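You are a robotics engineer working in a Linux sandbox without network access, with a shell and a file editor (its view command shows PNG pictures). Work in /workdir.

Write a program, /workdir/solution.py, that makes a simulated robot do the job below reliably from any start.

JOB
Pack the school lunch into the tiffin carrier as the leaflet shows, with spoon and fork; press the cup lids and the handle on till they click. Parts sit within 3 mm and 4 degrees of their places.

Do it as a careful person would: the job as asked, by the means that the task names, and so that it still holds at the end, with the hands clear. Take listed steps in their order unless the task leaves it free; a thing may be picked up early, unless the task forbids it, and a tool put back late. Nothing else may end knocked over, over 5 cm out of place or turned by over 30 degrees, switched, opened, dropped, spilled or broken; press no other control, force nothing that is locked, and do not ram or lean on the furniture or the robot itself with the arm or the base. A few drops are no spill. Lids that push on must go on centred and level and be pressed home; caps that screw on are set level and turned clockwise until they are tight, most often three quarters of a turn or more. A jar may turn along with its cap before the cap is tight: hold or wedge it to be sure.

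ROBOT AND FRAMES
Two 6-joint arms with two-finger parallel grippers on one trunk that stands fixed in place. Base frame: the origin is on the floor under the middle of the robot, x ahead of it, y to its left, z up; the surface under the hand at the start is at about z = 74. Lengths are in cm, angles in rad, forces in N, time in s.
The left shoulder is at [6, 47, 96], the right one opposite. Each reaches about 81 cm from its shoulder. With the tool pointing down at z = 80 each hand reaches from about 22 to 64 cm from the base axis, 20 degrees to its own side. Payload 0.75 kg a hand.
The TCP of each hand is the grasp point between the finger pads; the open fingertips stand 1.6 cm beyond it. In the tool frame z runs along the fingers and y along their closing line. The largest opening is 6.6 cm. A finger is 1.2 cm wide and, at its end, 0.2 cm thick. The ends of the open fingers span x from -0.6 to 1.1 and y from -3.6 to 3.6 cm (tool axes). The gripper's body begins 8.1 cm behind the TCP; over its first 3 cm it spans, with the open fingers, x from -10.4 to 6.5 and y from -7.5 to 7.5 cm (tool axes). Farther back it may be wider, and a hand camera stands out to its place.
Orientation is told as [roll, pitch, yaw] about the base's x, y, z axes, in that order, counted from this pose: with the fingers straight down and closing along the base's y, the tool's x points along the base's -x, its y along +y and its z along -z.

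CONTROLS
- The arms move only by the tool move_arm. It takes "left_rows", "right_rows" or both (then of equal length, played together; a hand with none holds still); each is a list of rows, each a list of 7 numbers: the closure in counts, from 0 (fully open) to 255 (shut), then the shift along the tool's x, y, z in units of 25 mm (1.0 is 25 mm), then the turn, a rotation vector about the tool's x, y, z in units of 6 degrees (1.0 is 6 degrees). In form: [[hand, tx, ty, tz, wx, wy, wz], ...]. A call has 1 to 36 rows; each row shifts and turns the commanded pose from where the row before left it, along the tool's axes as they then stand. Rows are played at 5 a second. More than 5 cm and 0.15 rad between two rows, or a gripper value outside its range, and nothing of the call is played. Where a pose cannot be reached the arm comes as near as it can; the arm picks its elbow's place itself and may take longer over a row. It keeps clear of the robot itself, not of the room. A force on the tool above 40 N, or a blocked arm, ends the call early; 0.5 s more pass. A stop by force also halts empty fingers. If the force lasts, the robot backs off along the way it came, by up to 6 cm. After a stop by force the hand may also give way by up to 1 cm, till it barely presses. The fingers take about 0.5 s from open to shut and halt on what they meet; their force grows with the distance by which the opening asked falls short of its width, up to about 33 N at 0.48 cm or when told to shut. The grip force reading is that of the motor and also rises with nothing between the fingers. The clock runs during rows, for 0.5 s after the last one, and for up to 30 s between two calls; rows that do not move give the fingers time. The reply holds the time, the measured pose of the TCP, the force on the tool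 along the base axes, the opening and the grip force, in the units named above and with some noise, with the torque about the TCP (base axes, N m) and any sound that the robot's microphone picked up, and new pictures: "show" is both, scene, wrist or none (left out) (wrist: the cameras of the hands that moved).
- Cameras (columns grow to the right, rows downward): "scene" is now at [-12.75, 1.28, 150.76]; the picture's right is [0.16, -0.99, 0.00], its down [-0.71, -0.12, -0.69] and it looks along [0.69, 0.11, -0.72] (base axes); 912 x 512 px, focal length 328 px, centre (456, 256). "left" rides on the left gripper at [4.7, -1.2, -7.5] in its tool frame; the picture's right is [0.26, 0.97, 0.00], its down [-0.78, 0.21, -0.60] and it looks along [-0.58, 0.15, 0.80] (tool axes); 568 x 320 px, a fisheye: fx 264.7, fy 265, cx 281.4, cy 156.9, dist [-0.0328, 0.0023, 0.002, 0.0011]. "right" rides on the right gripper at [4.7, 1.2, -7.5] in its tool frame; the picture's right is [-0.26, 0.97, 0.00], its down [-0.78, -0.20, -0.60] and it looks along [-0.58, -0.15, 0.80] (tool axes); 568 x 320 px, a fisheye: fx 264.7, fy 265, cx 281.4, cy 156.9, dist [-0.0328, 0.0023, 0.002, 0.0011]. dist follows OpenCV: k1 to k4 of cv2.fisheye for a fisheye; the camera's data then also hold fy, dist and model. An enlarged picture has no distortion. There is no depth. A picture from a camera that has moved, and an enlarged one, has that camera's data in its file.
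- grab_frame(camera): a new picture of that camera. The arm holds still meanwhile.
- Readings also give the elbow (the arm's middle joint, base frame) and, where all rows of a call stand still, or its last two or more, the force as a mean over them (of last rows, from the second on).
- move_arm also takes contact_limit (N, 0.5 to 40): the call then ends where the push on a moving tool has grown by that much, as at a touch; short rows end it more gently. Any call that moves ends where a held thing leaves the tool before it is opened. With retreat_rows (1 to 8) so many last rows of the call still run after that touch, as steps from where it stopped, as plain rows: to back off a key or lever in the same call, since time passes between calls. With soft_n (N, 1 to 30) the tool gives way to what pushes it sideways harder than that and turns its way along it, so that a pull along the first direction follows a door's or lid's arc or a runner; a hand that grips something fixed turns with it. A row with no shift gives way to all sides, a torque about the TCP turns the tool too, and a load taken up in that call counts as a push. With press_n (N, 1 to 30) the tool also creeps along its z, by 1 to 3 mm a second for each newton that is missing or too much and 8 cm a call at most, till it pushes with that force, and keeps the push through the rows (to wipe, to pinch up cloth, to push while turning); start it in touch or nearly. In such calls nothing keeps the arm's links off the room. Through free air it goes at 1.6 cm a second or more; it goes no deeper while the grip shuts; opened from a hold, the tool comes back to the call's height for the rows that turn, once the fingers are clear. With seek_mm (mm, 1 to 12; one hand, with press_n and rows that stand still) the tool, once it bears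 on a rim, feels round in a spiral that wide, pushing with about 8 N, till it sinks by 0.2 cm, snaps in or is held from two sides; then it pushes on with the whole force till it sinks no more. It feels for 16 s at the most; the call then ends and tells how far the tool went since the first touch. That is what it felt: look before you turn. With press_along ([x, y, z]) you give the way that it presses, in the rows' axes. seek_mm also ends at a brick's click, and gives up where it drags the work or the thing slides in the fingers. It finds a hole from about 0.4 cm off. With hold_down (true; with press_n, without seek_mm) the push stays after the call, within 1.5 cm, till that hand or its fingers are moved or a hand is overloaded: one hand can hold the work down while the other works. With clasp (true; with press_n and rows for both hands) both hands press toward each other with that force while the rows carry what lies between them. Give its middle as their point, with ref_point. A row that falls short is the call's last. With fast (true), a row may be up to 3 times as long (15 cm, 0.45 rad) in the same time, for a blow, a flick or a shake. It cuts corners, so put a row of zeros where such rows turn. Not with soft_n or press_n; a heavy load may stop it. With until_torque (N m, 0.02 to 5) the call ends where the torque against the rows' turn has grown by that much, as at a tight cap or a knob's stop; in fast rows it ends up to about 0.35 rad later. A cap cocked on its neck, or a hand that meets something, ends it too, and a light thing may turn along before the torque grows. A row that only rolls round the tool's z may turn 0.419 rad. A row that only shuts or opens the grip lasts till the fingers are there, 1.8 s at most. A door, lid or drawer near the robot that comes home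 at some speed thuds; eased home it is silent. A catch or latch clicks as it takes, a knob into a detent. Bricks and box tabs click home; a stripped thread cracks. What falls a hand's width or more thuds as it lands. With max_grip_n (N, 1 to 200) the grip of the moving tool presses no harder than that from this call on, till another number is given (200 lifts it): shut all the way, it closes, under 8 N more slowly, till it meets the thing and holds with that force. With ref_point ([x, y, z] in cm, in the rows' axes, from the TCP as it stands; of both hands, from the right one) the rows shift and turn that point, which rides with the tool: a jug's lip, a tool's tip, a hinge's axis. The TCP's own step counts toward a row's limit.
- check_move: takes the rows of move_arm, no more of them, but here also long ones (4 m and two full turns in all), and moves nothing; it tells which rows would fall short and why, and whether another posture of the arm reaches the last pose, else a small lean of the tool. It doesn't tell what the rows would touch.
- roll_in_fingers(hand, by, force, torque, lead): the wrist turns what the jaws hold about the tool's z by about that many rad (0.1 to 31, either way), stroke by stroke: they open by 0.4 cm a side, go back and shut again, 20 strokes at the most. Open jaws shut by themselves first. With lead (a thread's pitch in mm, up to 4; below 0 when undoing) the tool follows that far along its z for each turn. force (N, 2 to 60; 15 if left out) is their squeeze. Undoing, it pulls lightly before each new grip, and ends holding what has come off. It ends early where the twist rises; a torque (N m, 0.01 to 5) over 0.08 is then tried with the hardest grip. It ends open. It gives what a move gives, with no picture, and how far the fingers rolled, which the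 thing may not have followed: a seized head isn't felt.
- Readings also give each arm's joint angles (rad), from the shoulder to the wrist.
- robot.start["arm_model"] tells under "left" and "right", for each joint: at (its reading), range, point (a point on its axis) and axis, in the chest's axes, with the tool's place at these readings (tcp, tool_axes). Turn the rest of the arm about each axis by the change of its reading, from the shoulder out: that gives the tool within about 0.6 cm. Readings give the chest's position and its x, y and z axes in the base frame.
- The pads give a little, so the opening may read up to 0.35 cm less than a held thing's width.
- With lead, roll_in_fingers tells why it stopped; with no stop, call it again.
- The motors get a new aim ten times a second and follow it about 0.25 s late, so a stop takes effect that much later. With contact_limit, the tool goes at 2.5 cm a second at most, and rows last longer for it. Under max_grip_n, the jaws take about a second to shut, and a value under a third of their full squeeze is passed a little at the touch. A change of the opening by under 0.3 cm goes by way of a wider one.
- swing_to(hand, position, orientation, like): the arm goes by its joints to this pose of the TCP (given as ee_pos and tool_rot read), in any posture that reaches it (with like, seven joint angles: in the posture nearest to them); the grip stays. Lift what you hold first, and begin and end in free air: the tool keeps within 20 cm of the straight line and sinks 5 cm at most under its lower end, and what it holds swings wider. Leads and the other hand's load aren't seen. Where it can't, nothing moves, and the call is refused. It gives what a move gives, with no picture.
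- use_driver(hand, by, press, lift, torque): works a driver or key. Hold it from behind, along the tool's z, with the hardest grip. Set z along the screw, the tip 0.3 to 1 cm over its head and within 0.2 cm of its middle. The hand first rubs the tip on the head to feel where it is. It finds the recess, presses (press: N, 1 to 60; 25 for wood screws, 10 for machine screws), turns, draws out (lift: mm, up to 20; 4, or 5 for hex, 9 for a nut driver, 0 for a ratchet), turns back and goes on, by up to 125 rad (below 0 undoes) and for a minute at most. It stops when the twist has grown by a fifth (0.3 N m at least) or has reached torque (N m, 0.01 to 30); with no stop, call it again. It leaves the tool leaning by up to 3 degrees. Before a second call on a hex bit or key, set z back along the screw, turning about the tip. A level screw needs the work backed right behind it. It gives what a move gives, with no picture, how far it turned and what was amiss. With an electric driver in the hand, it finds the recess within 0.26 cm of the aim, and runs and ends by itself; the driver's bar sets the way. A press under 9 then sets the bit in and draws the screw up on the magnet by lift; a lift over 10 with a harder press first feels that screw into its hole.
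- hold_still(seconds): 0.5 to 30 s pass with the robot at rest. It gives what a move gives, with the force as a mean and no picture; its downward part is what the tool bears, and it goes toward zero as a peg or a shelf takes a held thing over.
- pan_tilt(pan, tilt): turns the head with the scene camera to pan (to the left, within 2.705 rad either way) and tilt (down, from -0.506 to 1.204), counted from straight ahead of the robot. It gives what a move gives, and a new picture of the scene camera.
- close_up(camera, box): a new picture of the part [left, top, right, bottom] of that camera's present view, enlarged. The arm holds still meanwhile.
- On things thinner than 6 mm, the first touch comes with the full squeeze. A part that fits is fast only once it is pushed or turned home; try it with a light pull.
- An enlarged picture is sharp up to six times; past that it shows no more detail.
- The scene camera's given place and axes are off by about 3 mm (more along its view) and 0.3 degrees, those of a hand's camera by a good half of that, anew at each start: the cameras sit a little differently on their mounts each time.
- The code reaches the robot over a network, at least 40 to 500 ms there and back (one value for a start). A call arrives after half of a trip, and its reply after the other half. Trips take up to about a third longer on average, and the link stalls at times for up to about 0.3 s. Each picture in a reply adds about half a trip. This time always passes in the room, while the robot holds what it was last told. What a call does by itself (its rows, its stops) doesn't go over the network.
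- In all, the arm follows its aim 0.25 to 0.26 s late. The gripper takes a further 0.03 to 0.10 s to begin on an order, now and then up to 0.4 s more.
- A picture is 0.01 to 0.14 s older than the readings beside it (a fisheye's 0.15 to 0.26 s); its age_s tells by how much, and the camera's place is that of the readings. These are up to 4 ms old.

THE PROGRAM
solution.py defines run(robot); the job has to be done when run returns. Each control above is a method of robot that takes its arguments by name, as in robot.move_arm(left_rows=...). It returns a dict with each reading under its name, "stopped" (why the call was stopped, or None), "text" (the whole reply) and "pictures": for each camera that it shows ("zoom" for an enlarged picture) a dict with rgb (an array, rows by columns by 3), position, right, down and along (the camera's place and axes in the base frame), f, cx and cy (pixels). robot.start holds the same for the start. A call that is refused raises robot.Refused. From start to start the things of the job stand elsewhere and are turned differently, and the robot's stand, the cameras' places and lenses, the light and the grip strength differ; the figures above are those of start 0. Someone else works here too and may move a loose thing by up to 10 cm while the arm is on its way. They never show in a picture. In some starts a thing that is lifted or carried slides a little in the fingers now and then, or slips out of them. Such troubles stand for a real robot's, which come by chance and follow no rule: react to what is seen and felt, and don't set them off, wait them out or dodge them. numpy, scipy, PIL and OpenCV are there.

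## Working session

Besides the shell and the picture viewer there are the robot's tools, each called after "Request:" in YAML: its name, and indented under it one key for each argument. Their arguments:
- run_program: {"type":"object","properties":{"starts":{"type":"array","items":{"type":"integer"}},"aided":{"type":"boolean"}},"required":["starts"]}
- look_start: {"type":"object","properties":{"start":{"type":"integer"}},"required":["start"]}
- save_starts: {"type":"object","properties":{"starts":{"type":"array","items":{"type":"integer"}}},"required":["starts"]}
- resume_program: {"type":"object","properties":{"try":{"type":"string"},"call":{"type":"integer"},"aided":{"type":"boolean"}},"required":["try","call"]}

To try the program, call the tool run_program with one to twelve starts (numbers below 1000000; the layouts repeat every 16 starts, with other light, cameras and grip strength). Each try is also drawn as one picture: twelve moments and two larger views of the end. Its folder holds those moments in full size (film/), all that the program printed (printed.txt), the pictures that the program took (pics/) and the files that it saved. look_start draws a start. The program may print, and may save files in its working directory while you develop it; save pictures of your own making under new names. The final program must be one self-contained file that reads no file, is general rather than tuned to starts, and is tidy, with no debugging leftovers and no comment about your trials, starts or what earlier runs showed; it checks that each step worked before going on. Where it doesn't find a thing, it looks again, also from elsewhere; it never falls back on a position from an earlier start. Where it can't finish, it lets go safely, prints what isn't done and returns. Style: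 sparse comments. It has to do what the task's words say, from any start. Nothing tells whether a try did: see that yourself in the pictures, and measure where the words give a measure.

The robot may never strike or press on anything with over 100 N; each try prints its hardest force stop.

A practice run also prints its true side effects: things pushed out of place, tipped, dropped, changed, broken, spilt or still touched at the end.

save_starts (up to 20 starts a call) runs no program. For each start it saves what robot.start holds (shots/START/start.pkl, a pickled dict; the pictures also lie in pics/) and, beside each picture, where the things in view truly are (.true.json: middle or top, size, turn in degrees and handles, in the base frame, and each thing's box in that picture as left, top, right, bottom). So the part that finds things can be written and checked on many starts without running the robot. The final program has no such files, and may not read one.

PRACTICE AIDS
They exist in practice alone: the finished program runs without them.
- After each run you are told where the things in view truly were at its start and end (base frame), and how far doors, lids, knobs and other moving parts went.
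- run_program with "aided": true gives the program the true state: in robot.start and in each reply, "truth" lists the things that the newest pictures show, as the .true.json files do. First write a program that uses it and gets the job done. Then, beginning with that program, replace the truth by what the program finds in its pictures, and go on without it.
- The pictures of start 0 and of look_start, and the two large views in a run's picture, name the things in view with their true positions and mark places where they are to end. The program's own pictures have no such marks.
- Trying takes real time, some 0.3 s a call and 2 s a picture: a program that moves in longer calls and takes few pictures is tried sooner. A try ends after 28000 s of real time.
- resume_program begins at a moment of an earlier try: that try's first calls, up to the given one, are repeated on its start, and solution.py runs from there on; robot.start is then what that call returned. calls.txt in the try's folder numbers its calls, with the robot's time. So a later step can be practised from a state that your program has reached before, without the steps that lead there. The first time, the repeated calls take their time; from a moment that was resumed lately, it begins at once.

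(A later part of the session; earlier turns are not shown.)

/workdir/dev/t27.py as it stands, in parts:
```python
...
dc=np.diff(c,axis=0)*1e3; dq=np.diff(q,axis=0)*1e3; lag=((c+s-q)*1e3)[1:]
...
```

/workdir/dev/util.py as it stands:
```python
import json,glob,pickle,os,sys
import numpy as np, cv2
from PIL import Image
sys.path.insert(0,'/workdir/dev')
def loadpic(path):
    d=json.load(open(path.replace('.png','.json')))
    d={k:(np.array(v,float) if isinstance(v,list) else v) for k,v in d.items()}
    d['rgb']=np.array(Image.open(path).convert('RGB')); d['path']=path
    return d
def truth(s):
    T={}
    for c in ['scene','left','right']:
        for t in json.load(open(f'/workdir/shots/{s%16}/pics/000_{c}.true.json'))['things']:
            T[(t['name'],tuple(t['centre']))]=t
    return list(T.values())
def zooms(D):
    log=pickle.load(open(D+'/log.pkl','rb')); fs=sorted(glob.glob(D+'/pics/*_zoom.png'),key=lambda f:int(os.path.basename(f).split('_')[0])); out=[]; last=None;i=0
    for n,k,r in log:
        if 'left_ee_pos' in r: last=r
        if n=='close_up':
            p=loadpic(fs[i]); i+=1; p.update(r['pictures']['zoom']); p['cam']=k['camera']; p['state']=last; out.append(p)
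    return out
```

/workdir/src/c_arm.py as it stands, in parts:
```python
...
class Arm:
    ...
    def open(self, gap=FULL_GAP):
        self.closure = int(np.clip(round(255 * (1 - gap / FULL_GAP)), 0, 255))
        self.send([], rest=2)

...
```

```bash
cd /workdir && cat src/h_job.py dev/harness.py build.py dev/lib.py
```

```text
# ---------------------------------------------------------------- the job

PARKED = {"left": (25, 58, 112), "right": (30, -35, 105)}
# Poses from which a hand camera sees the table: place, yaw, and lean about the tool's y and x.
LOOKOUTS = {"left": [(32, 46, 100, -0.2, 0.3, 0.0), (48, 40, 102, 0.9, 0.2, -0.2), (48, 44, 103, -1.4, -0.1, 0.3),
                     (34, 28, 100, 0.1, -0.1, -0.4), (46, 25, 104, -0.7, 0.25, 0.0), (38, 22, 101, -2.0, 0.3, -0.3),
                     (40, 8, 101, 0.8, 0.0, -0.5), (33, 8, 101, -0.8, 0.1, 0.2)],
            "right": [(30, -12, 101, 0.5, -0.1, 0.0), (38, -2, 102, -0.7, 0.25, 0.4), (42, -10, 102, 0.6, 0.1, 0.0),
                      (44, -8, 102, 1.9, 0.1, -0.4), (32, 0, 101, 1.0, -0.1, 0.3), (28, -4, 101, -0.1, 0.2, 0.3)]}
# What goes where in the frame, in the leaflet's order: kind, place, and the height to come in from.
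LEAFLET = [("noodle tin", 0, 0, 0.3, 1.2), ("egg", 0, 2.5, 3.4, 3.3), ("egg", 0, -2.5, 3.4, 3.3), ("plain tin", 0, 0, 5.35, 1.2),
           ("sauce cup", 2.73, 0, 5.5, 6.3), ("stew cup", -2.73, 0, 5.5, 6.3), ("cup lid", 2.73, 0, 8.0, 3.8),
           ("cup lid", -2.73, 0, 8.0, 3.8), ("divided tin", 0, 0, 10.4, 1.2), ("fritter", 2.18, 2.18, 10.55, 6.3),
           ("fritter", -2.18, 2.18, 10.55, 6.3), ("fritter", 2.18, -2.18, 10.55, 6.3), ("fritter", -2.18, -2.18, 10.55, 6.3),
           ("lid", 0, 0, 15.45, 1.2), ("handle", 0, 0, 18.2, 2.3), ("spoon", -POCKET, 0, 8.5, 5.8), ("fork", POCKET, 0, 8.5, 5.8)]
DROPS = {"fritter": (0.6, 1.0, 1.4, 1.8, 2.3), "spoon": (0, 0.6, 1.2, 2.0), "fork": (0, 0.6, 1.2, 2.0)}


class Job:
    def __init__(self, robot):
        self.link = Link(robot)
        self.arms = self.left, self.right = Arm(self.link, "left"), Arm(self.link, "right")
        self.world = World(self.link, self.arms)
        self.done = 0

    def travel(self, arm, T):
        goal = arm.joints(T)
        if goal is None:
            raise Trouble("a pose is out of reach")
        path, rooms = Space(self.world, arm).route(goal, arm.gap)
        arm.follow(path, np.clip(1.5 * rooms, 0.8, 4.0))
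        arm.nudge = np.eye(4)

    def park(self, arm):
        T = flat(*PARKED[arm.side]) @ DOWN
        if np.linalg.norm(arm.pose()[:3, 3] - T[:3, 3]) > 6:
            self.travel(arm, T)

    def begin(self):
        world = self.world
        for arm in self.arms[::-1]:
            arm.swing(arm.joints(flat(*PARKED[arm.side]) @ DOWN))
        world.turn_head()
        overview = world.scene()
        missing = world.survey([overview])
        if missing:
            raise GiveUp(f"I can't find: {', '.join(missing)}")
        world.clutter = clutter(world.whole, world.things)
        views = [overview]
        for arm in self.arms[::-1]:
            own = []
            for x, y, z, yaw, pitch, roll in LOOKOUTS[arm.side]:
                T = flat(x, y, z, yaw) @ turn(1, pitch) @ turn(0, roll) @ DOWN
                if arm.joints(T) is not None:
                    self.travel(arm, T)
                    own.append(world.hand(arm, calibrated=False))
            calibrate_roughly(arm, own, world.things)
            views += own
            if arm is self.right:
                self.park(arm)
        groups = [world.standing(thing, 1.0) for thing in world.things]
        adjust(views, groups, cameras=[world.head, *self.arms], reach=0.8)
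        world.sort_cutlery(views)
        frame = world.one("frame")
        frame.pose = flat(*frame.pose[:3, 3], wrap(yaw_of(frame.pose) + np.pi / 4, np.pi) - np.pi / 4)

    def take(self, arm, thing, hold):
        world = self.world
        self.travel(arm, hold.approach(thing.pose)[0])
        arm.open(hold.wide)
        if world.refresh(arm, [world.hand(arm), world.scene()]):
            raise Trouble("something has been moved")
        arm.move(hold.approach(thing.pose)[1])
        views, group = [world.hand(arm)], world.standing(thing)
        world.fit(arm, views, [group], 0.2)
        _, near, on = hold.approach(thing.pose)
        arm.settle(near, close=0.15, height=0.4, lean=0.03, yaw=0.03)
        arm.move(on, 1.0)
        arm.settle(on, close=0.1, height=0.1, lean=0.025, yaw=0.025)
        arm.shut(hold.grip.force)
        if abs(arm.gap - hold.width) > 0.5:
            raise Trouble(f"the {thing.kind} is not between the fingers")
        arm.load, arm.grip = thing, inv(arm.pose()) @ thing.pose
        arm.grip[1, 3] = inv(hold.tool)[1, 3]
        arm.move(shift(z=CRUISE) @ on)
        self.sight(arm, [], 0.6)

    def sight(self, arm, groups, reach=0.3):
        """Measures how the load sits in the fingers, and where the groups are from it."""
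        world, load = self.world, arm.load
        world.loads()
        held = Loose([load], np.array([0.6, 0.3, 0.6, 0.1, 0.15, 0.1]) * reach, arm.pose())
        views = [world.hand(arm), world.scene(load.pose[:3, 3] + UP * 2, 5)]
        world.fit(arm, views, [held, *groups], reach)

    def bring(self, arm, pose, speed=1.0, **limits):
        T = pose @ inv(arm.grip)
        arm.move(T, speed)
        return arm.settle(T, arm.grip[:3, 3], **limits)

    def put(self, arm, hold, place):
        world, thing = self.world, arm.load
        _, way = place.best(Space(world, arm), hold, same_yaws(thing.kind))
        if way is None:
            raise Trouble("the place is not free")
        self.travel(arm, place.way(*way)[0] @ inv(arm.grip))
        if place.anchor:
            self.sight(arm, [world.carrier()])
            self.bring(arm, place.way(*way)[0], height=0.25)
            if place.side:
                self.bring(arm, place.way(*way)[1], height=0.25)
            elif thing.kind not in ("handle", "spoon", "fork"):
                self.bring(arm, shift(z=0.8) @ place.way(*way)[-1], height=0.25)
            self.sight(arm, [world.carrier(0.1)], 0.15)
            self.bring(arm, shift(z=0.8 if place.rise > 2.5 or place.side else place.rise - 0.4) @ place.way(*way)[-1]
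                       if thing.kind not in ("spoon", "fork") else shift(z=-0.4) @ place.way(*way)[0], height=0.2)
        arm.move(place.way(*way)[-1] @ inv(arm.grip), 0.5)
        if thing.kind == "handle":
            self.push(arm)
        world.loads()
        arm.open(arm.gap + hold.grip.loose + 0.2)
        arm.load = None
        thing.pose = place.way(*way)[-1] @ shift(z=-way[2])
        arm.move(arm.pose(arm.goal) @ shift(z=-hold.grip.back), 1.0)
        group = Loose([thing], [0.3, 0.3, 0.2, 0.05, 0.05, 0.1 * bool(thing.shape.turns)])
        world.fit(arm, [world.hand(arm), world.scene(thing.pose[:3, 3] + UP * 2, 5)], [group, world.carrier(0.1)])
        thing.packed = bool(place.anchor)

    def push(self, arm):
        self.link.heard = ""
        for force in (8, 14, 20, 26, 32):
            arm.push = force
            arm.send([arm.command(arm.goal)])
            if "click" in self.link.heard:
                break
        arm.push = 0
        arm.send([arm.command(arm.goal)])

    def press(self, arm, thing):
        space = Space(self.world, arm, [thing])
        tools = [level(thing.pose) @ flat(0, 0, thing.shape.height, np.radians(yaw)) @ DOWN @ shift(-0.27, 0, -TIP) for yaw in AROUND]
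        mark, T = max(((space.ease([(T, 0), (shift(z=3) @ T, 0)]), T) for T in tools), key=lambda item: item[0])
        arm.move(shift(z=3) @ arm.pose(arm.goal))
        arm.shut(200)
        self.travel(arm, shift(z=3) @ T)
        arm.move(shift(z=0.5) @ T)
        arm.settle(shift(z=0.5) @ T, (0.27, 0, TIP), close=0.08)
        arm.move(shift(z=-0.3) @ T, 0.4)
        self.push(arm)
        arm.move(shift(z=3) @ T)

    def free_spots(self, thing):
        others = [other for other in self.world.things if other is not thing]
        dots = np.vstack([self.world.clutter] + [other.dots() for other in others])
        spots = np.stack(np.meshgrid(np.arange(30, 62.0), np.arange(-8, 58.0)), -1).reshape(-1, 2)
        room = np.minimum(cKDTree(dots[:, :2]).query(spots)[0], spots[:, 0] - 26) - thing.shape.radius
        for tray in self.world.all("tray"):
            room[tray.shape.hull.distance(apply(inv(tray.pose), np.c_[spots, np.full(len(spots), TABLE + 0.4)])) < 0] = 0
        reach = np.linalg.norm(spots - self.left.shoulder[:2], axis=1)
        marks = np.minimum(room, 4) - 0.25 * np.maximum(reach - 48, 0) - 0.05 * np.linalg.norm(spots - thing.pose[:2, 3], axis=1)
        chosen = []
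        for i in np.argsort(-marks):
            if room[i] > 1 and all(np.linalg.norm(spots[i] - spot) > 4 for spot in chosen):
                chosen.append(spots[i])
        return chosen[:14]

    def relay(self, thing, place):
        """Sets a thing down where the left hand can take it to its place."""
        world, best = self.world, (NO,)
        yaws = np.arange(0, 2 * np.pi / thing.shape.turns, np.pi / 4) if thing.shape.turns else [0]
        takers = [arm for arm in self.arms if choose_hold(world, arm, thing, None)[1]]
        for tried, spot in enumerate(self.free_spots(thing)):
            for yaw in yaws:
                stop = Place(None, flat(*spot, yaw=yaw))
                onward = choose_hold(world, self.left, thing, place, stop.pose)[0]
                for arm in takers if onward > best[0] else []:
                    mark, hold = choose_hold(world, arm, thing, stop)
                    best = max(best, (mark + onward, arm, hold, stop), key=lambda item: item[0])
            if tried >= 2 and best[0] > NO:
                break
        if best[0] == NO:
            raise GiveUp(f"the {thing.kind} is out of reach")
        _, arm, hold, stop = best
        if arm is self.right:
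            self.park(self.left)
        self.take(arm, thing, hold)
        self.put(arm, hold, stop)
        self.park(self.right)

    def pack(self, kind, u, v, z, rise):
        world = self.world
        for attempt in range(4):
            place = Place(world.one("frame"), shift(u, v, z), rise, 5.0 * (SHAPES[kind].radius == 5.85), DROPS.get(kind, (0, 0.3)))
            choices = [(*choose_hold(world, self.left, thing, place), thing) for thing in world.all(kind) if not thing.packed]
            mark, hold, thing = max(choices, key=lambda choice: choice[0])
            if hold is None:
                self.relay(thing, place)
                continue
            self.take(self.left, thing, hold)
            self.put(self.left, hold, place)
            if kind == "cup lid":
                self.press(self.left, thing)
            return


def run(robot):
    job = Job(robot)
    job.begin()
    for step in LEAFLET:
        job.pack(*step)


# ================================================================ development harness
import json, os, pickle, time, traceback, sys
from PIL import Image
np.set_printoptions(linewidth=200, suppress=True, precision=2)
CFG = json.load(open('/workdir/dev/cfg.json'))
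class D: n=0; t=0; pic=0; job=None; log=[]; truth={}; f=None; base=0
def say(*a):
    D.f.write('%4d %6.1f ' % (D.n, D.t) + ' '.join(str(x) for x in a) + '\n'); D.f.flush()
class Rec:
    def __init__(s, robot): s.r=robot; s.start=robot.start; s.Refused=robot.Refused
    def __getattr__(s, name):
        def f(**k):
            r=getattr(s.r,name)(**k); D.n+=1; D.t=r.get('t',D.t)
            D.log.append((D.n,name,k,{a:b for a,b in r.items() if a not in('pictures','truth')}))
            if r.get('truth'): D.truth=r['truth']
            odd=[l for l in r['text'].splitlines() if not l.startswith(('t:','left_','right_','chest','head pan','left joints','right joints')) and 'times; it has' not in l and l.strip()]
            if r.get('stopped') or odd: say('REPLY',name,r.get('stopped'),' / '.join(odd)[:400])
            return r
        return f
def fmt(T): x=untwist(T); return '[%.2f %.2f %.2f | %.1f %.1f %.1f]'%(*x[:3],*np.degrees(x[3:]))
def overlay(view,things,others,margin=45):
    im=np.clip(cv2.cvtColor(view.hsv,cv2.COLOR_HSV2RGB)*255,0,255).astype(np.uint8); allp=[]
    for t in things:
        m=view.outline(t,others)
        if len(m)==0: continue
        P,u,n=view.normals(t.pose,m); o,s=view.peaks(u,n,m[:,9:],3); ok=((s>.2)&(abs(o)<np.maximum(1.1,.06*view.f/view.depth(P))[:,None])).any(1); allp.append(u)
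        for p,g in zip(u,ok): im[int(p[1]+.5),int(p[0]+.5):int(p[0]+.5)+2]=(0,255,0) if g else (255,0,255)
    if allp and view.size[0]>600:
        u=np.vstack(allp); a=max(int(u[:,0].min())-margin,0); im=im[:,a:int(u[:,0].max())+margin]
    return np.pad(im,((0,568-im.shape[0]),(0,0),(0,0)))
def wrap_method(cls,name,before=None,after=None):
    old=getattr(cls,name)
    def new(self,*a,**k):
        c=before(self,*a,**k) if before else None
        r=old(self,*a,**k)
        if after: after(self,r,c,*a,**k)
        return r
    setattr(cls,name,new)
def _fit(w,r,c,arm,views,groups,*a,**k):
    D.pic+=1; name='f%04d'%D.n
    Image.fromarray(np.hstack([overlay(v,[t for g in groups for t in g.things],w.things) for v in views])).save(name+'.jpg',quality=88)
    if CFG.get('dump'): pickle.dump((arm.side,c,[(v.state,v.f,v.centre,v.blockers) for v in views],[(t.kind,t.pose,t.packed) for t in w.things]),open(name+'.pkl','wb'))
    G=groups if len(groups)<4 else [g for g in groups if g.count>=25 and (g.support<.5 or np.abs(g.errors[:2]).max()>.25)]
    say('  fit',name,'cam',fmt(twist(views[0].owner.errors)),*['%s %.2f/%d %s'%(g.things[0].kind,g.support,g.count,fmt(twist(g.errors))) for g in G])
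wrap_method(World,'fit',lambda w,*a,**k:[(t.kind,t.pose,t.packed) for t in w.things],_fit)
def _settle(arm,r,n0,T,point=(0,0,0),**k):
    m=arm.miss(T,point); say('  settle',r,D.n-n0,'[%.2f %.2f %.2f | %.1f %.1f %.1f]'%(*m[:3],*np.degrees(m[3:])))
wrap_method(Arm,'settle',lambda *a,**k:D.n,_settle)
def _move(arm,r,c,T,*a,**k):
    m=arm.miss(T); say('  move z%.1f'%(T[2,3]-TABLE),'[%.2f %.2f %.2f | %.1f %.1f %.1f]'%(*m[:3],*np.degrees(m[3:])),'F',arm.reading('force'))
if CFG.get('moves'): wrap_method(Arm,'move',None,_move)
wrap_method(Arm,'shut',None,lambda arm,r,c,*a:say('  shut',arm.gap,arm.reading('finger_force')))
wrap_method(Job,'take',lambda j,arm,t,h:say('TAKE',arm.side,t.kind,t.pose[:3,3],'lean %.0f'%np.degrees(np.pi-lean_of(h.tool))),lambda j,r,c,arm,t,h:say('  grip off',fmt(arm.grip@h.tool),'gap',arm.gap))
def _put(j,r,t,arm,h,p):
    e=inv(p.pose)@t.pose; n=t.shape.turns
    say('PUT',t.kind,e[:3,3],'lean %.1f'%np.degrees(lean_of(e)),'yaw %.1f'%np.degrees(wrap(yaw_of(e),2*np.pi/n)) if n else '')
wrap_method(Job,'put',lambda j,arm,h,p:arm.load,_put)
def checkpoint(job,tag):
    rob,w=job.link.robot,job.world; job.link.robot=None; now=job.link.now; job.link.now={k:v for k,v in now.items() if k!='pictures'}
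    keep=w.whole.hsv,w.whole.lab; w.whole.hsv=w.whole.lab=None; w.whole.maps={}
    class P(pickle.Pickler):
        def persistent_id(s,o):
            if isinstance(o,Shape): return ('shape',[k for k,v in SHAPES.items() if v is o][0])
            if isinstance(o,type) and o.__name__ in globals() and globals()[o.__name__] is o and o.__module__==Job.__module__: return ('cls',o.__name__)
    P(open('ck_%s.pkl'%tag,'wb'),protocol=1).dump((job,D.n)); job.link.robot=rob; job.link.now=now; w.whole.hsv,w.whole.lab=keep
    say('CHECKPOINT',tag,'call',D.n,'cpu %.0f'%time.process_time())
def restore(path):
    class U(pickle.Unpickler):
        def persistent_load(s,p): return SHAPES[p[1]] if p[0]=='shape' else globals()[p[1]]
    return U(open(path,'rb')).load()
def _begin(j,r,c):
    for a in j.arms: say('calib',a.side,np.degrees(a.errors[:6]),a.errors[6:9],a.errors[12:15])
    say(' '.join('%s(%.1f,%.1f,%.0f)'%(t.kind,*t.pose[:2,3],np.degrees(yaw_of(t.pose))) for t in j.world.things))
wrap_method(Job,'begin',None,_begin)
def run(robot):
    D.f=open('log.txt','w'); rec=Rec(robot)
    try:
        if CFG.get('resume') and 'arm_model' not in robot.start or CFG.get('force_resume'):
            job,D.n=restore(CFG['resume']); job.link.robot=rec; job.link.now=robot.start
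        else:
            job=Job(rec); job.begin(); checkpoint(job,'0')
        D.job=job
        if CFG.get('script'): exec(open(CFG['script']).read(),{**globals(),'job':job})
        else:
            while job.done<min(len(LEAFLET),CFG.get('stop',99)):
                job.pack(*LEAFLET[job.done]); job.done+=1; checkpoint(job,str(job.done))
    except BaseException:
        say(traceback.format_exc()[-1500:]); print(traceback.format_exc()[-300:])
    pickle.dump(D.log,open('log.pkl','wb'))
import glob,sys,json
src=''.join(open(f).read() for f in sorted(glob.glob('/workdir/src/*.py')))
if sys.argv[1:2]!=['final']:
    src+=open('/workdir/dev/harness.py').read()
    json.dump(eval('dict(%s)'%','.join(sys.argv[1:])),open('/workdir/dev/cfg.json','w'))
open('/workdir/solution.py','w').write(src); compile(src,'s','exec')
import glob,sys,os,pickle,time,json
sys.path.insert(0,'/workdir/dev')
for _f in sorted(glob.glob('/workdir/src/*.py')): exec(compile(open(_f).read(),_f,'exec'))
from util import loadpic,truth,zooms
from PIL import Image
np.set_printoptions(linewidth=200,suppress=True,precision=2)
def show(view,things,others=(),k=1,crop=None):
    im=np.clip(cv2.cvtColor(view.hsv,cv2.COLOR_HSV2RGB)*255,0,255).astype(np.uint8); im=cv2.resize(im,None,fx=k,fy=k,interpolation=cv2.INTER_CUBIC)
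    allp=[]
    for t in things:
        m=view.outline(t,[*things,*others])
        if len(m)==0: continue
        P,u,n=view.normals(t.pose,m); o,s=view.peaks(u,n,m[:,9:],3); ok=((s>.2)&(abs(o)<np.maximum(1.1,.06*view.f/view.depth(P))[:,None])).any(1); allp.append(u)
        for p,g in zip((u+.5)*k-.5,ok): im[int(p[1]+.5):int(p[1]+.5)+1+(k>1.9),int(p[0]+.5):int(p[0]+.5)+1+(k>1.9)]=(0,255,0) if g else (255,0,255)
    if crop and allp:
        u=np.vstack(allp)*k; a=np.maximum(u.min(0)-crop,0).astype(int); b=(u.max(0)+crop).astype(int); im=im[a[1]:b[1],a[0]:b[0]]
    return im
def sheet(ims,path='/workdir/pics/a.png',W=1600):
    rows=[[]]
    for im in ims:
        if sum(i.shape[1]+4 for i in rows[-1])+im.shape[1]>W and rows[-1]: rows.append([])
        rows[-1].append(im)
    R=[np.hstack([np.pad(i,((0,max(j.shape[0] for j in r)-i.shape[0]),(0,4),(0,0))) for i in r]) for r in rows]
    w=max(i.shape[1] for i in R); Image.fromarray(np.vstack([np.pad(i,((0,4),(0,w-i.shape[1]),(0,0))) for i in R])).save(path)
KIND={'tiffin carrier frame':'frame','tiffin carrier lid':'lid','boiled egg half':'egg','sweet rice fritter':'fritter','tiffin spoon':'spoon','tiffin fork':'fork','carrier handle':'handle'}
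def true_things(s):
    out=[]
    for t in truth(s):
        k=KIND.get(t['name'],t['name'])
        if k not in SHAPES: continue
        c=t['centre']; z=t['foot_top_z'][0] if t['tilt']<4 else c[2]-SHAPES[k].height/2
        out.append(Thing(k,flat(c[0],c[1],z,np.radians(t['yaw']))))
    return out
def Head(): return Camera([0.35, 0.35, 0.6, 0.006, 0.006, 0.006])
class FakeRobot:
    class Refused(Exception): pass
    def __init__(s,start): s.start=start
```

View /workdir/start0/pics/000_scene.png

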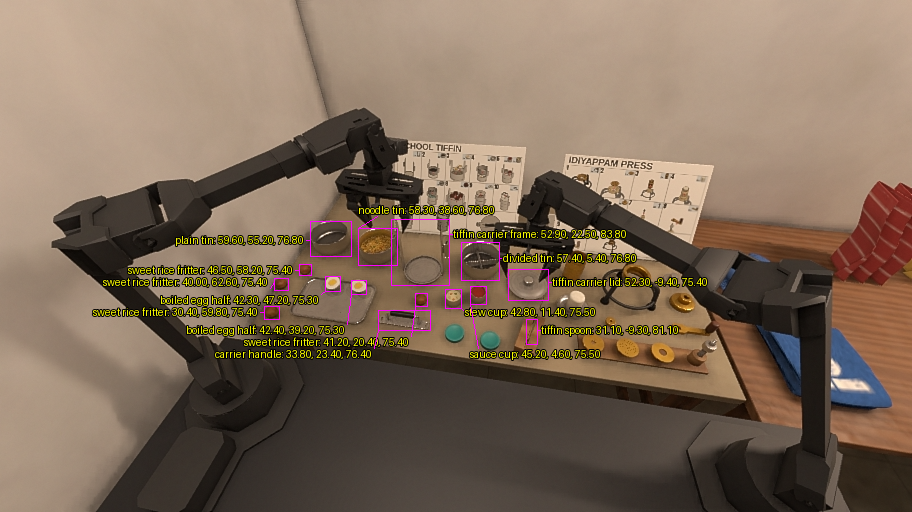

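```bash
cd /workdir && cat runs/010_start3/log.txt | cut -c1-260; ls runs/010_start3 runs/010_start3/film; tail -5 runs/010_start3/calls.txt | cut -c1-300; cat dev/t25.py dev/t26.py dev/s1.py
```

```text
  33   84.9 calib left [ 0.8  -0.07  0.2  -2.31  0.81  5.32] [ 0.38 -0.22  0.36] [-0.01  0.21 -0.1 ]
  33   84.9 calib right [-0.67 -0.95  0.22  1.56  0.16  1.75] [-0.14 -0.17  0.  ] [-0.06  0.13 -0.48]
  33   84.9 frame(53.0,22.4,-90) noodle tin(59.7,38.7,-0) divided tin(59.1,5.5,15) plain tin(56.1,53.4,-0) lid(59.5,-11.3,0) stand(37.8,-7.9,91) handle(40.7,23.1,85) egg(30.5,30.1,34) egg(47.4,34.8,86) fritter(28.8,44.7,0) fritter(32.6,60.1,-0) fritter(37.9,48
  33   84.9 CHECKPOINT 0 call 33 cpu 36
  33   84.9 TAKE left noodle tin [59.67 38.69 73.91] lean 0
  37  106.6   fit f0037 cam [-0.16 -0.01 0.09 | 0.1 -0.3 0.0]
  38  109.6   move z8.4 [0.20 -0.21 0.62 | -0.0 -0.7 -0.2] F [12.3, -2.5, -3.4]
  39  109.6   fit f0039 cam [0.00 -0.02 0.03 | 0.1 -0.0 -0.0] noodle tin 0.82/132 [0.04 -0.02 0.00 | 0.0 -0.0 -0.0]
  40  110.9   settle True 1 [0.01 0.11 -0.14 | 0.8 0.4 -0.2]
  41  112.8   move z5.2 [-0.09 0.33 -0.53 | 0.2 0.7 0.1] F [0.7, 0.0, 3.0]
  48  120.1   settle False 7 [0.09 -0.05 -0.02 | -1.2 0.0 0.0]
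  49  121.7   shut 0.3 33.0
  50  123.8   move z11.7 [0.08 -0.18 0.86 | -0.1 -0.8 -0.3] F [1.6, -0.4, -7.8]
  52  123.8   fit f0052 cam [-0.06 0.15 0.01 | -0.0 -0.0 0.0] noodle tin 0.73/254 [-0.19 -0.12 -0.11 | 0.1 -0.4 1.6]
  52  123.8   grip off [-0.05 -0.01 0.02 | 0.9 0.3 1.9] gap 0.3
  55  133.9   fit f0055 cam [0.02 0.08 -0.01 | -0.0 0.0 0.0] noodle tin 0.87/151 [-0.03 0.04 0.01 | -0.3 0.1 0.3] frame 0.87/87 [0.05 -0.05 0.00 | 0.0 0.0 0.5]
  56  135.5   move z6.8 [0.15 -0.03 0.25 | -0.2 -0.4 0.1] F [-7.8, 4.8, -1.1]
  59  138.6   settle True 3 [-0.03 -0.02 0.05 | -0.3 -0.3 0.1]
  60  140.8   move z6.8 [0.07 -0.14 0.16 | -0.4 -0.5 -0.3] F [-8.6, 4.0, -1.1]
  67  148.2   settle False 7 [-0.02 0.08 0.22 | 0.2 -0.3 0.0]
  69  148.2   fit f0069 cam [0.01 0.01 -0.02 | -0.0 0.1 0.0] noodle tin 0.89/159 [0.01 0.03 0.03 | -0.4 0.3 -0.0] frame 0.89/235 [-0.04 0.06 0.00 | -0.0 -0.0 -0.1]
  70  149.9   move z6.4 [0.20 -0.06 0.19 | 0.0 -0.1 -0.2] F [4.2, -3.4, 0.1]
  77  157.2   settle False 7 [0.23 0.03 0.10 | 0.5 -0.1 -0.0]
  78  158.7   move z5.6 [-0.15 0.21 -0.50 | 0.7 0.3 -0.6] F [-8.0, 4.5, 0.6]
  80  161.7   move z8.8 [-0.21 0.15 -0.19 | 0.3 0.3 -0.4] F [1.7, -1.1, -4.2]
  82  161.7   fit f0082 cam [-0.05 -0.07 0.11 | 0.0 -0.1 -0.0] noodle tin 0.83/275 [0.05 -0.04 0.17 | 0.1 0.1 0.0] frame 0.93/180 [-0.01 0.16 0.00 | -0.0 -0.0 0.7]
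  82  161.7 PUT noodle tin [ 0.05 -0.21  0.17] lean 0.1 
  82  161.7 CHECKPOINT 1 call 82 cpu 42
runs/010_start3:
calls.txt
ck_0.pkl
ck_1.pkl
f0037.jpg
f0039.jpg
f0052.jpg
f0055.jpg
f0069.jpg
f0082.jpg
film
film.png
log.pkl
log.txt
pics
printed.txt
solution.py

runs/010_start3/film:
00_0s.png
01_22s.png
02_30s.png
03_50s.png
04_62s.png
05_70s.png
06_105s.png
07_111s.png
08_124s.png
09_142s.png
10_150s.png
11_162s.png
78 158.7 s move_arm
79 159.9 s move_arm
80 161.7 s move_arm
81 161.8 s close_up
82 162.1 s close_up
import pickle,numpy as np,sys,cv2
rec=pickle.load(open(sys.argv[1],'rb')); im=np.full((2*330,6*300,3),255,np.uint8)
for m,mode in enumerate(('swing','rows')):
    R=[r for r in rec if r[0]==mode]; c=np.array([r[1] for r in R]); q=np.array([r[2] for r in R]); s=np.array([r[4] for r in R]); print(mode,np.mean([r[3] for r in R]))
    lag=(c+s-q)*1e3; dq=np.diff(q,axis=0)*1e3; dc=np.diff(c,axis=0)*1e3
    for j in range(6):
        X=lambda x:int(j*300+150+x*7); Y=lambda y:int(m*330+165-y*7)
        cv2.line(im,(X(-20),Y(0)),(X(20),Y(0)),(200,200,200));cv2.line(im,(X(0),Y(-22)),(X(0),Y(22)),(200,200,200))
        for k in (-20,-10,10,20): cv2.line(im,(X(k),Y(-1)),(X(k),Y(1)),(0,0,0)); cv2.line(im,(X(-1),Y(k)),(X(1),Y(k)),(0,0,0))
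        for a,b in zip(dq[:,j],lag[1:,j]): cv2.circle(im,(X(np.clip(a,-20,20)),Y(np.clip(b,-23,23))),2,(0,0,255),-1)
cv2.imwrite('/workdir/pics/a.png',im)
from lib import *
rec=pickle.load(open('../runs/012_start3/rec.pkl','rb')); link=Link(FakeRobot(pickle.load(open('/workdir/shots/3/start.pkl','rb')))); A=Arm(link,'left')
R=[r for r in rec if r[0]==sys.argv[1]]; c=np.array([r[1] for r in R]); q=np.array([r[2] for r in R]); s=np.array([r[4] for r in R])
J=A.levers(c.mean(0))[0].copy(); J[:3]/=100
band=np.array([4.3,13,6,1.3,1,3.5])*1e-3
def sim(tp,tr,w,lam,sub,gain=1,band=band,mode=0):
    W=np.r_[1,1,1,w,w,w]; Jw=J*W[:,None]; K=gain*Jw.T@np.linalg.inv(Jw@Jw.T+lam**2*np.eye(6))@Jw
    t=c[0].copy(); P=[];T=[]
        for k in range(1,sub+1):
            goal=c[i-1]+(c[i]-c[i-1])*k/sub
            for it in range(60):
                e=J@(goal-t)
                if np.linalg.norm(e[:3])<tp and np.linalg.norm(e[3:])<tr and (it or not mode): break
                t=t+K@(goal-t)
        T.append(t); u=t+s[i]+off; P.append(np.clip(q[i-1],u-band,u+band))
    return np.array(P)-q[1:],np.array(T)
off=np.array([0,2.3,0,0,0,0])*1e-3
if __name__=='__main__':
    print('exact',sim(1e-7,1e-6,1,1e-4,1)[0].std(0)*1e3)
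    rng=np.random.default_rng(0); res=[]
    for n in range(5000):
        p=(rng.choice([.0002,.0005,.001,.0015,.002,.003]),rng.choice([.003,.005,.008,.01,.012,.015,.02]),rng.choice([.05,.1,.15,.2,.25,.3,.4,.5,1]),rng.choice([.01,.02,.03,.05,.07,.1,.15,.2,.3]),rng.choice([1,2,4]),rng.choice([1,1,.5,.7]),band,rng.choice([0,1]))
        E=sim(*p)[0]*1e3; res.append((float(np.sqrt((E**2).mean())),[float(x) for x in p[:6]+p[7:]],E.std(0)))
    res.sort(key=lambda r:r[0])
    for r in res[:8]: print('%.2f'%r[0],r[1],r[2])
L=job.left; T=flat(50,36,92,-.6)@DOWN; job.travel(L,T); q0=L.goal.copy(); rng=np.random.default_rng(1); rec=[]
def cmd(c,mode):
    A=L.chain(c)[2]; t0=D.t
    if mode=='swing':
        L.aim=A; rpy=Rotation.from_matrix((A@DOWN)[:3,:3]).as_euler('xyz')
        job.link.call('swing_to',hand='left',position=A[:3,3].tolist(),orientation=rpy.tolist(),like=np.insert(c,2,0).tolist())
    else: L.send([A])
    rec.append((mode,c.copy(),L.read_joints(),D.t-t0,L.sag(L.read_joints())))
for mode in ('swing','rows'):
    c=q0.copy(); way=np.ones(6)
    for i in range(90):
        way=np.where(rng.random(6)<.25,-way,way); way=np.where(abs(c-q0)>.04,-np.sign(c-q0),way)
        c=c+way*rng.choice([0,0,1,2,4,8,14],6)*np.array([1,2,1.5,1,1,1])*1e-3*(i%10!=9)
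        cmd(c,mode)
pickle.dump(rec,open('rec.pkl','wb'))
```

```bash
cd /workdir/dev && cat t27.py; cat > t28.py <<'E'
from lib import *
rec=pickle.load(open('../runs/012_start3/rec.pkl','rb'))
np.set_printoptions(precision=1,formatter={'float':lambda x:'%6.1f'%x})
R=[r for r in rec if r[0]=='rows']; c=np.array([r[1] for r in R]); q=np.array([r[2] for r in R]); s=np.array([r[4] for r in R])
lag=(c+s-q)*1e3; dq=np.diff(q,axis=0)*1e3; dc=np.diff(c,axis=0)*1e3
for i in range(60): print(dc[i],dq[i],lag[i+1])
E
python3 t28.py
```

```text
exec(open('t26.py').read().split("if __name__")[0])
E=sim(1e-7,1e-6,1,1e-4,1)[0]*1e3; np.set_printoptions(precision=1)
print(np.round(np.corrcoef(E.T),1)); print('cart',(E@J.T).std(0))
dc=np.diff(c,axis=0)*1e3; dq=np.diff(q,axis=0)*1e3; lag=((c+s-q)*1e3)[1:]
print('zero steps'); print(dq[8::10].T)
for j in (3,4): 
    print('autocorr',[round(np.corrcoef(lag[k:,j],lag[:-k,j])[0,1],2) for k in (1,2,3)])
    X=np.c_[dc,np.r_[dc[:1]*0,dc[:-1]],dq[:,:3],np.ones(len(dc))]; b=np.linalg.lstsq(X,lag[:,j],rcond=None)[0]; print(np.round(b*10),np.std(lag[:,j]),np.std(lag[:,j]-X@b))
for i in range(20,44): print(dc[i],dq[i],lag[i])
[   0.0    0.0    3.0   -4.0   -4.0    4.0] [   4.5   -0.1   -1.5   -4.7   -0.2   15.2] [   2.3  -12.4   -7.3    1.0   -0.1   -1.2]
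[   8.0  -16.0   21.0  -14.0   -2.0    1.0] [   8.3  -14.0    9.0  -14.7   -3.5   -0.5] [   2.0  -14.5    4.7    1.8    1.5    0.3]
[   0.0    0.0    0.0    0.0    8.0    8.0] [   0.2   -0.2    0.5    4.0    8.0    0.9] [   1.9  -14.3    4.2   -2.2    1.4    7.3]
[ -14.0    0.0   21.0    4.0    1.0    0.0] [  -9.8   -1.8   17.2    0.4    0.3    0.3] [  -2.4  -12.7    7.9    1.3    1.9    7.0]
[   0.0    0.0   -1.5    1.0   -1.0    0.0] [  -0.7   -0.7    2.4    1.4    0.2   -1.2] [  -1.7  -11.9    4.1    0.9    0.8    8.2]
[  14.0    0.0  -21.0    8.0   -2.0    0.0] [   7.2   -0.4  -10.2    6.2   -1.3    3.8] [   5.1  -11.5   -6.6    2.7    0.2    4.4]
[   2.0    8.0    0.0    0.0    0.0    4.0] [   1.7    1.3   -3.0   -0.9   -1.1    2.0] [   5.4   -4.8   -3.6    3.6    1.2    6.4]
[  14.0   16.0   12.0  -14.0    0.0   14.0] [  15.6    2.7    1.9   -9.6    3.9   15.2] [   3.8    8.5    6.4   -0.7   -2.7    5.2]
[   0.0    0.0    0.0    0.0    0.0    0.0] [   0.4    1.0   -1.1   -0.9    2.0    0.8] [   3.3    7.5    7.5    0.1   -4.7    4.4]
[  -4.0   28.0  -12.0   -2.0    4.0   14.0] [   0.4   25.2    1.7   -4.2   -3.2   18.3] [  -1.1   10.5   -6.4    2.4    2.3    0.1]
[ -14.0   -4.0    1.5   -2.0    2.0   -1.0] [  -8.9    1.8   -2.1   -1.7    3.9    0.9] [  -6.2    4.7   -2.8    2.0    0.3   -1.8]
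[ -14.0    2.0    0.0    0.0    1.0   -2.0] [ -15.4    0.0   -0.8   -0.0    0.8   -0.4] [  -4.8    6.6   -2.0    2.1    0.6   -3.4]
[  -8.0   28.0   -1.5   -4.0    8.0   -1.0] [  -9.1   25.0   -0.7   -2.3    3.2   -0.4] [  -3.6    9.8   -2.9    0.4    5.1   -4.0]
[ -14.0   -4.0   -3.0    4.0    1.0    0.0] [ -15.6    0.9   -1.8    4.9    2.8   -1.2] [  -2.0    4.8   -4.2   -0.6    3.3   -2.8]
[  -4.0  -16.0    0.0    8.0   14.0   -1.0] [  -0.1    0.4   -1.6    2.8   15.4    0.8] [  -5.9  -11.6   -2.6    4.6    1.8   -4.5]
[   1.0  -16.0    0.0    1.0    0.0   -8.0] [  -1.2  -11.6   -1.9    4.4    0.4   -5.2] [  -3.7  -16.0   -0.5    1.1    1.5   -7.3]
[  -1.0    0.0    6.0   14.0   -8.0  -14.0] [  -0.3   -1.4    0.1   14.6   -2.6  -15.5] [  -4.4  -14.7    5.4    0.3   -3.8   -5.7]
[  -4.0    8.0   21.0    2.0    2.0    0.0] [  -4.1    0.3   25.0    0.0   -6.5   -3.6] [  -4.3   -7.1    1.2    2.3    4.5   -2.1]
[   0.0    0.0    0.0    0.0    0.0    0.0] [  -0.2   -0.2    0.7   -0.0   -0.5   -0.2] [  -4.1   -6.9    0.5    2.4    5.0   -1.9]
[   0.0   28.0    0.0    0.0    0.0  -14.0] [  -0.1   10.1   -0.2    4.6    4.9   -8.8] [  -4.1   11.0    0.6   -2.3   -0.1   -7.1]
[  -4.0   -4.0  -12.0   -4.0   -4.0    0.0] [   0.4    0.4  -11.1   -5.0    4.1    2.0] [  -8.4    6.7   -0.3   -1.3   -8.1   -9.1]
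[   0.0    0.0   -3.0    0.0    2.0   -4.0] [  -4.3   -0.9    1.0    0.6   -8.7  -12.1] [  -4.2    7.6   -4.3   -1.9    2.7   -0.9]
[   0.0   -2.0   -6.0   -8.0    8.0    0.0] [  -0.4    2.6   -7.2  -11.4   12.0    0.3] [  -3.8    3.0   -3.1    1.5   -1.3   -1.2]
[   0.0  -16.0   -1.5    1.0    8.0    0.0] [  -1.1   -0.9   -0.9    1.4   10.3   -0.9] [  -2.7  -12.1   -3.7    1.2   -3.7   -0.4]
[  -1.0   -2.0    0.0   14.0   -4.0   -1.0] [  -0.2    0.2   -1.4   11.9   -4.8    0.3] [  -3.5  -14.3   -2.2    3.2   -2.9   -1.7]
[  -2.0  -16.0  -21.0   14.0    0.0   -8.0] [  -0.6  -14.4  -15.0   16.5   -3.6   -7.7] [  -4.9  -15.8   -8.0    0.5    1.1   -1.9]
[   1.0   -8.0   -1.5    0.0   -1.0    2.0] [  -0.5   -9.6   -3.3    1.2   -1.1    0.7] [  -3.5  -14.3   -6.2   -0.7    1.3   -0.6]
[   1.0    0.0   -1.5    0.0   -1.0   -2.0] [   0.4   -0.6   -1.0   -1.4   -0.2    0.9] [  -2.9  -13.7   -6.6    0.7    0.5   -3.5]
[   0.0    0.0    0.0    0.0    0.0    0.0] [   0.0   -0.4   -0.4   -0.0    0.8    0.0] [  -2.9  -13.3   -6.2    0.7   -0.3   -3.5]
[   2.0    0.0   -3.0    0.0   -2.0   -8.0] [  -0.8   -0.7   -3.5    0.8   -2.6   -6.4] [  -0.1  -12.5   -5.6   -0.1    0.3   -5.1]
[  14.0    0.0   -3.0    1.0    0.0   -2.0] [   5.5    0.2   -6.0    2.9    4.3   -4.3] [   8.5  -12.7   -2.6   -2.0   -4.0   -2.8]
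[   1.0    0.0    0.0    0.0    8.0   -4.0] [   3.7   -1.0    0.1   -0.3   -1.1   -3.3] [   5.7  -11.6   -2.7   -1.7    5.2   -3.5]
[   0.0  -16.0  -12.0    2.0    0.0   -8.0] [   0.2  -10.0  -10.5    2.9    5.0   -9.8] [   5.6  -17.6   -4.1   -2.7    0.4   -1.7]
[  -1.0   -2.0   -3.0    2.0   -1.0    0.0] [   0.2   -2.7   -3.0    1.0   -0.6   -0.2] [   4.3  -16.9   -4.1   -1.7   -0.0   -1.5]
[  -4.0  -16.0  -12.0   -4.0    0.0   -1.0] [  -0.2  -16.5   -9.1   -2.5   -1.0   -4.5] [   0.5  -16.5   -6.8   -3.2    1.2    2.0]
[   0.0   -8.0   21.0    0.0   -1.0   -8.0] [  -0.2  -10.2    8.8    0.5   -3.8   -3.6] [   0.7  -14.4    5.4   -3.6    4.0   -2.4]
[  -2.0  -28.0    1.5    0.0  -14.0    0.0] [  -0.2  -27.5    0.9   -1.0   -8.8   -0.0] [  -1.1  -15.1    6.2   -2.7   -0.9   -2.4]
[ -14.0    0.0   21.0   -1.0  -14.0   -4.0] [ -11.4    0.1   15.2   -3.2   -9.0   -0.9] [  -3.7  -15.3   12.0   -0.5   -6.0   -5.5]
[   0.0    0.0    0.0    0.0    0.0    0.0] [  -0.2   -0.2   -0.1   -0.0    0.3   -0.2] [  -3.5  -15.1   12.1   -0.5   -6.2   -5.3]
[   8.0   28.0    0.0  -14.0   -8.0   14.0] [   0.3    4.1    3.9   -7.7  -13.0   -0.5] [   4.2    8.8    8.2   -6.7   -1.2    9.2]
[   1.0    8.0    0.0    0.0   14.0    1.0] [  -0.2    9.8    1.3   -4.3   11.5    1.6] [   5.3    7.0    6.7   -2.4    1.1    8.6]
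[   0.0   16.0   -6.0    0.0    0.0    0.0] [  -0.1   15.8    0.3   -0.2   -0.5   -0.0] [   5.4    7.3    0.4   -2.2    1.4    8.6]
[  14.0   16.0    0.0    0.0   -2.0   -4.0] [  15.7   18.9    0.9   -3.5    2.0    3.1] [   3.7    4.5   -0.6    1.4   -2.8    1.5]
[   0.0    0.0  -12.0    0.0   -4.0    0.0] [  -0.1   -0.3  -10.8   -0.7   -5.1   -0.2] [   3.8    4.8   -1.8    2.1   -1.6    1.7]
[  14.0    0.0   21.0    0.0  -14.0   -2.0] [  15.5    0.6   12.2    2.2  -14.2    0.2] [   2.3    4.2    7.0   -0.1   -1.4   -0.6]
[  14.0    4.0    3.0   -4.0   -2.0   -2.0] [   8.1   -0.0    4.0    0.0   -3.9   -1.0] [   8.1    8.2    6.0   -4.1    0.6   -1.5]
[  -2.0    4.0  -21.0   -4.0    0.0   -8.0] [   0.7    3.6   -7.1   -5.0    1.4   -4.4] [   5.4    8.6   -7.9   -3.1   -0.8   -5.1]
[ -14.0    0.0  -12.0    0.0  -14.0   14.0] [  -8.9    1.1  -14.9   -0.4  -11.2   -0.2] [   0.4    7.7   -4.9   -2.7   -3.4    9.1]
[   0.0    0.0    0.0    0.0    0.0    0.0] [  -0.1   -0.9    1.1    0.1   -2.4   -0.2] [   0.5    8.6   -6.0   -2.8   -0.9    9.3]
[   0.0    0.0   -3.0   14.0   -8.0    1.0] [   0.9    0.9   -6.2    7.9   -4.5    1.8] [  -0.4    7.7   -2.7    3.3   -4.3    8.4]
[   1.0   -2.0    0.0   -2.0    4.0    1.0] [  -0.7   -0.5    0.6    2.9   -0.9   -0.9] [   1.4    6.3   -3.3   -1.7    0.6   10.3]
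[   0.0    0.0    0.0    0.0    0.0   -1.0] [  -0.0    0.3   -0.5   -0.0    0.2   -0.0] [   1.4    6.0   -2.8   -1.7    0.4    9.3]
[   8.0  -28.0   -1.5   -4.0    0.0   -1.0] [   3.6   -3.0   -7.4   -4.9    7.9    3.8] [   5.8  -19.1    3.1   -0.7   -7.6    4.5]
[   8.0   16.0  -21.0   -2.0    0.0  -14.0] [   6.1   -2.6  -12.2   -0.8   -6.8   -8.5] [   7.7   -0.4   -5.6   -1.9   -0.5   -1.0]
[  14.0    0.0    0.0    0.0   -1.0    8.0] [  16.7    0.3   -3.6    0.8    1.4    3.5] [   5.1   -0.7   -2.0   -2.7   -2.9    3.6]
[   8.0    2.0   -1.5    2.0   -2.0    1.0] [   7.8   -0.3   -2.4   -0.9   -0.1    0.2] [   5.3    1.6   -1.1    0.2   -4.8    4.4]
[   0.0    0.0   -3.0    0.0   -2.0    1.0] [   1.1    0.0   -1.4   -0.5    0.0    1.3] [   4.2    1.5   -2.6    0.7   -6.8    4.1]
[ -14.0    8.0    1.5  -14.0   -2.0  -14.0] [  -5.5    3.2   -1.9  -11.6   -3.7   -3.3] [  -4.3    6.3    0.7   -1.6   -5.1   -6.6]
[   0.0    0.0    0.0    0.0    0.0    0.0] [  -0.3    0.1   -0.5    0.0    0.4   -0.3] [  -4.0    6.2    1.3   -1.7   -5.5   -6.3]
[  -2.0   -8.0    0.0    0.0    8.0    0.0] [   0.8    0.5   -0.7   -1.2    6.4    1.3] [  -6.8   -2.4    2.0   -0.4   -4.0   -7.6]
```

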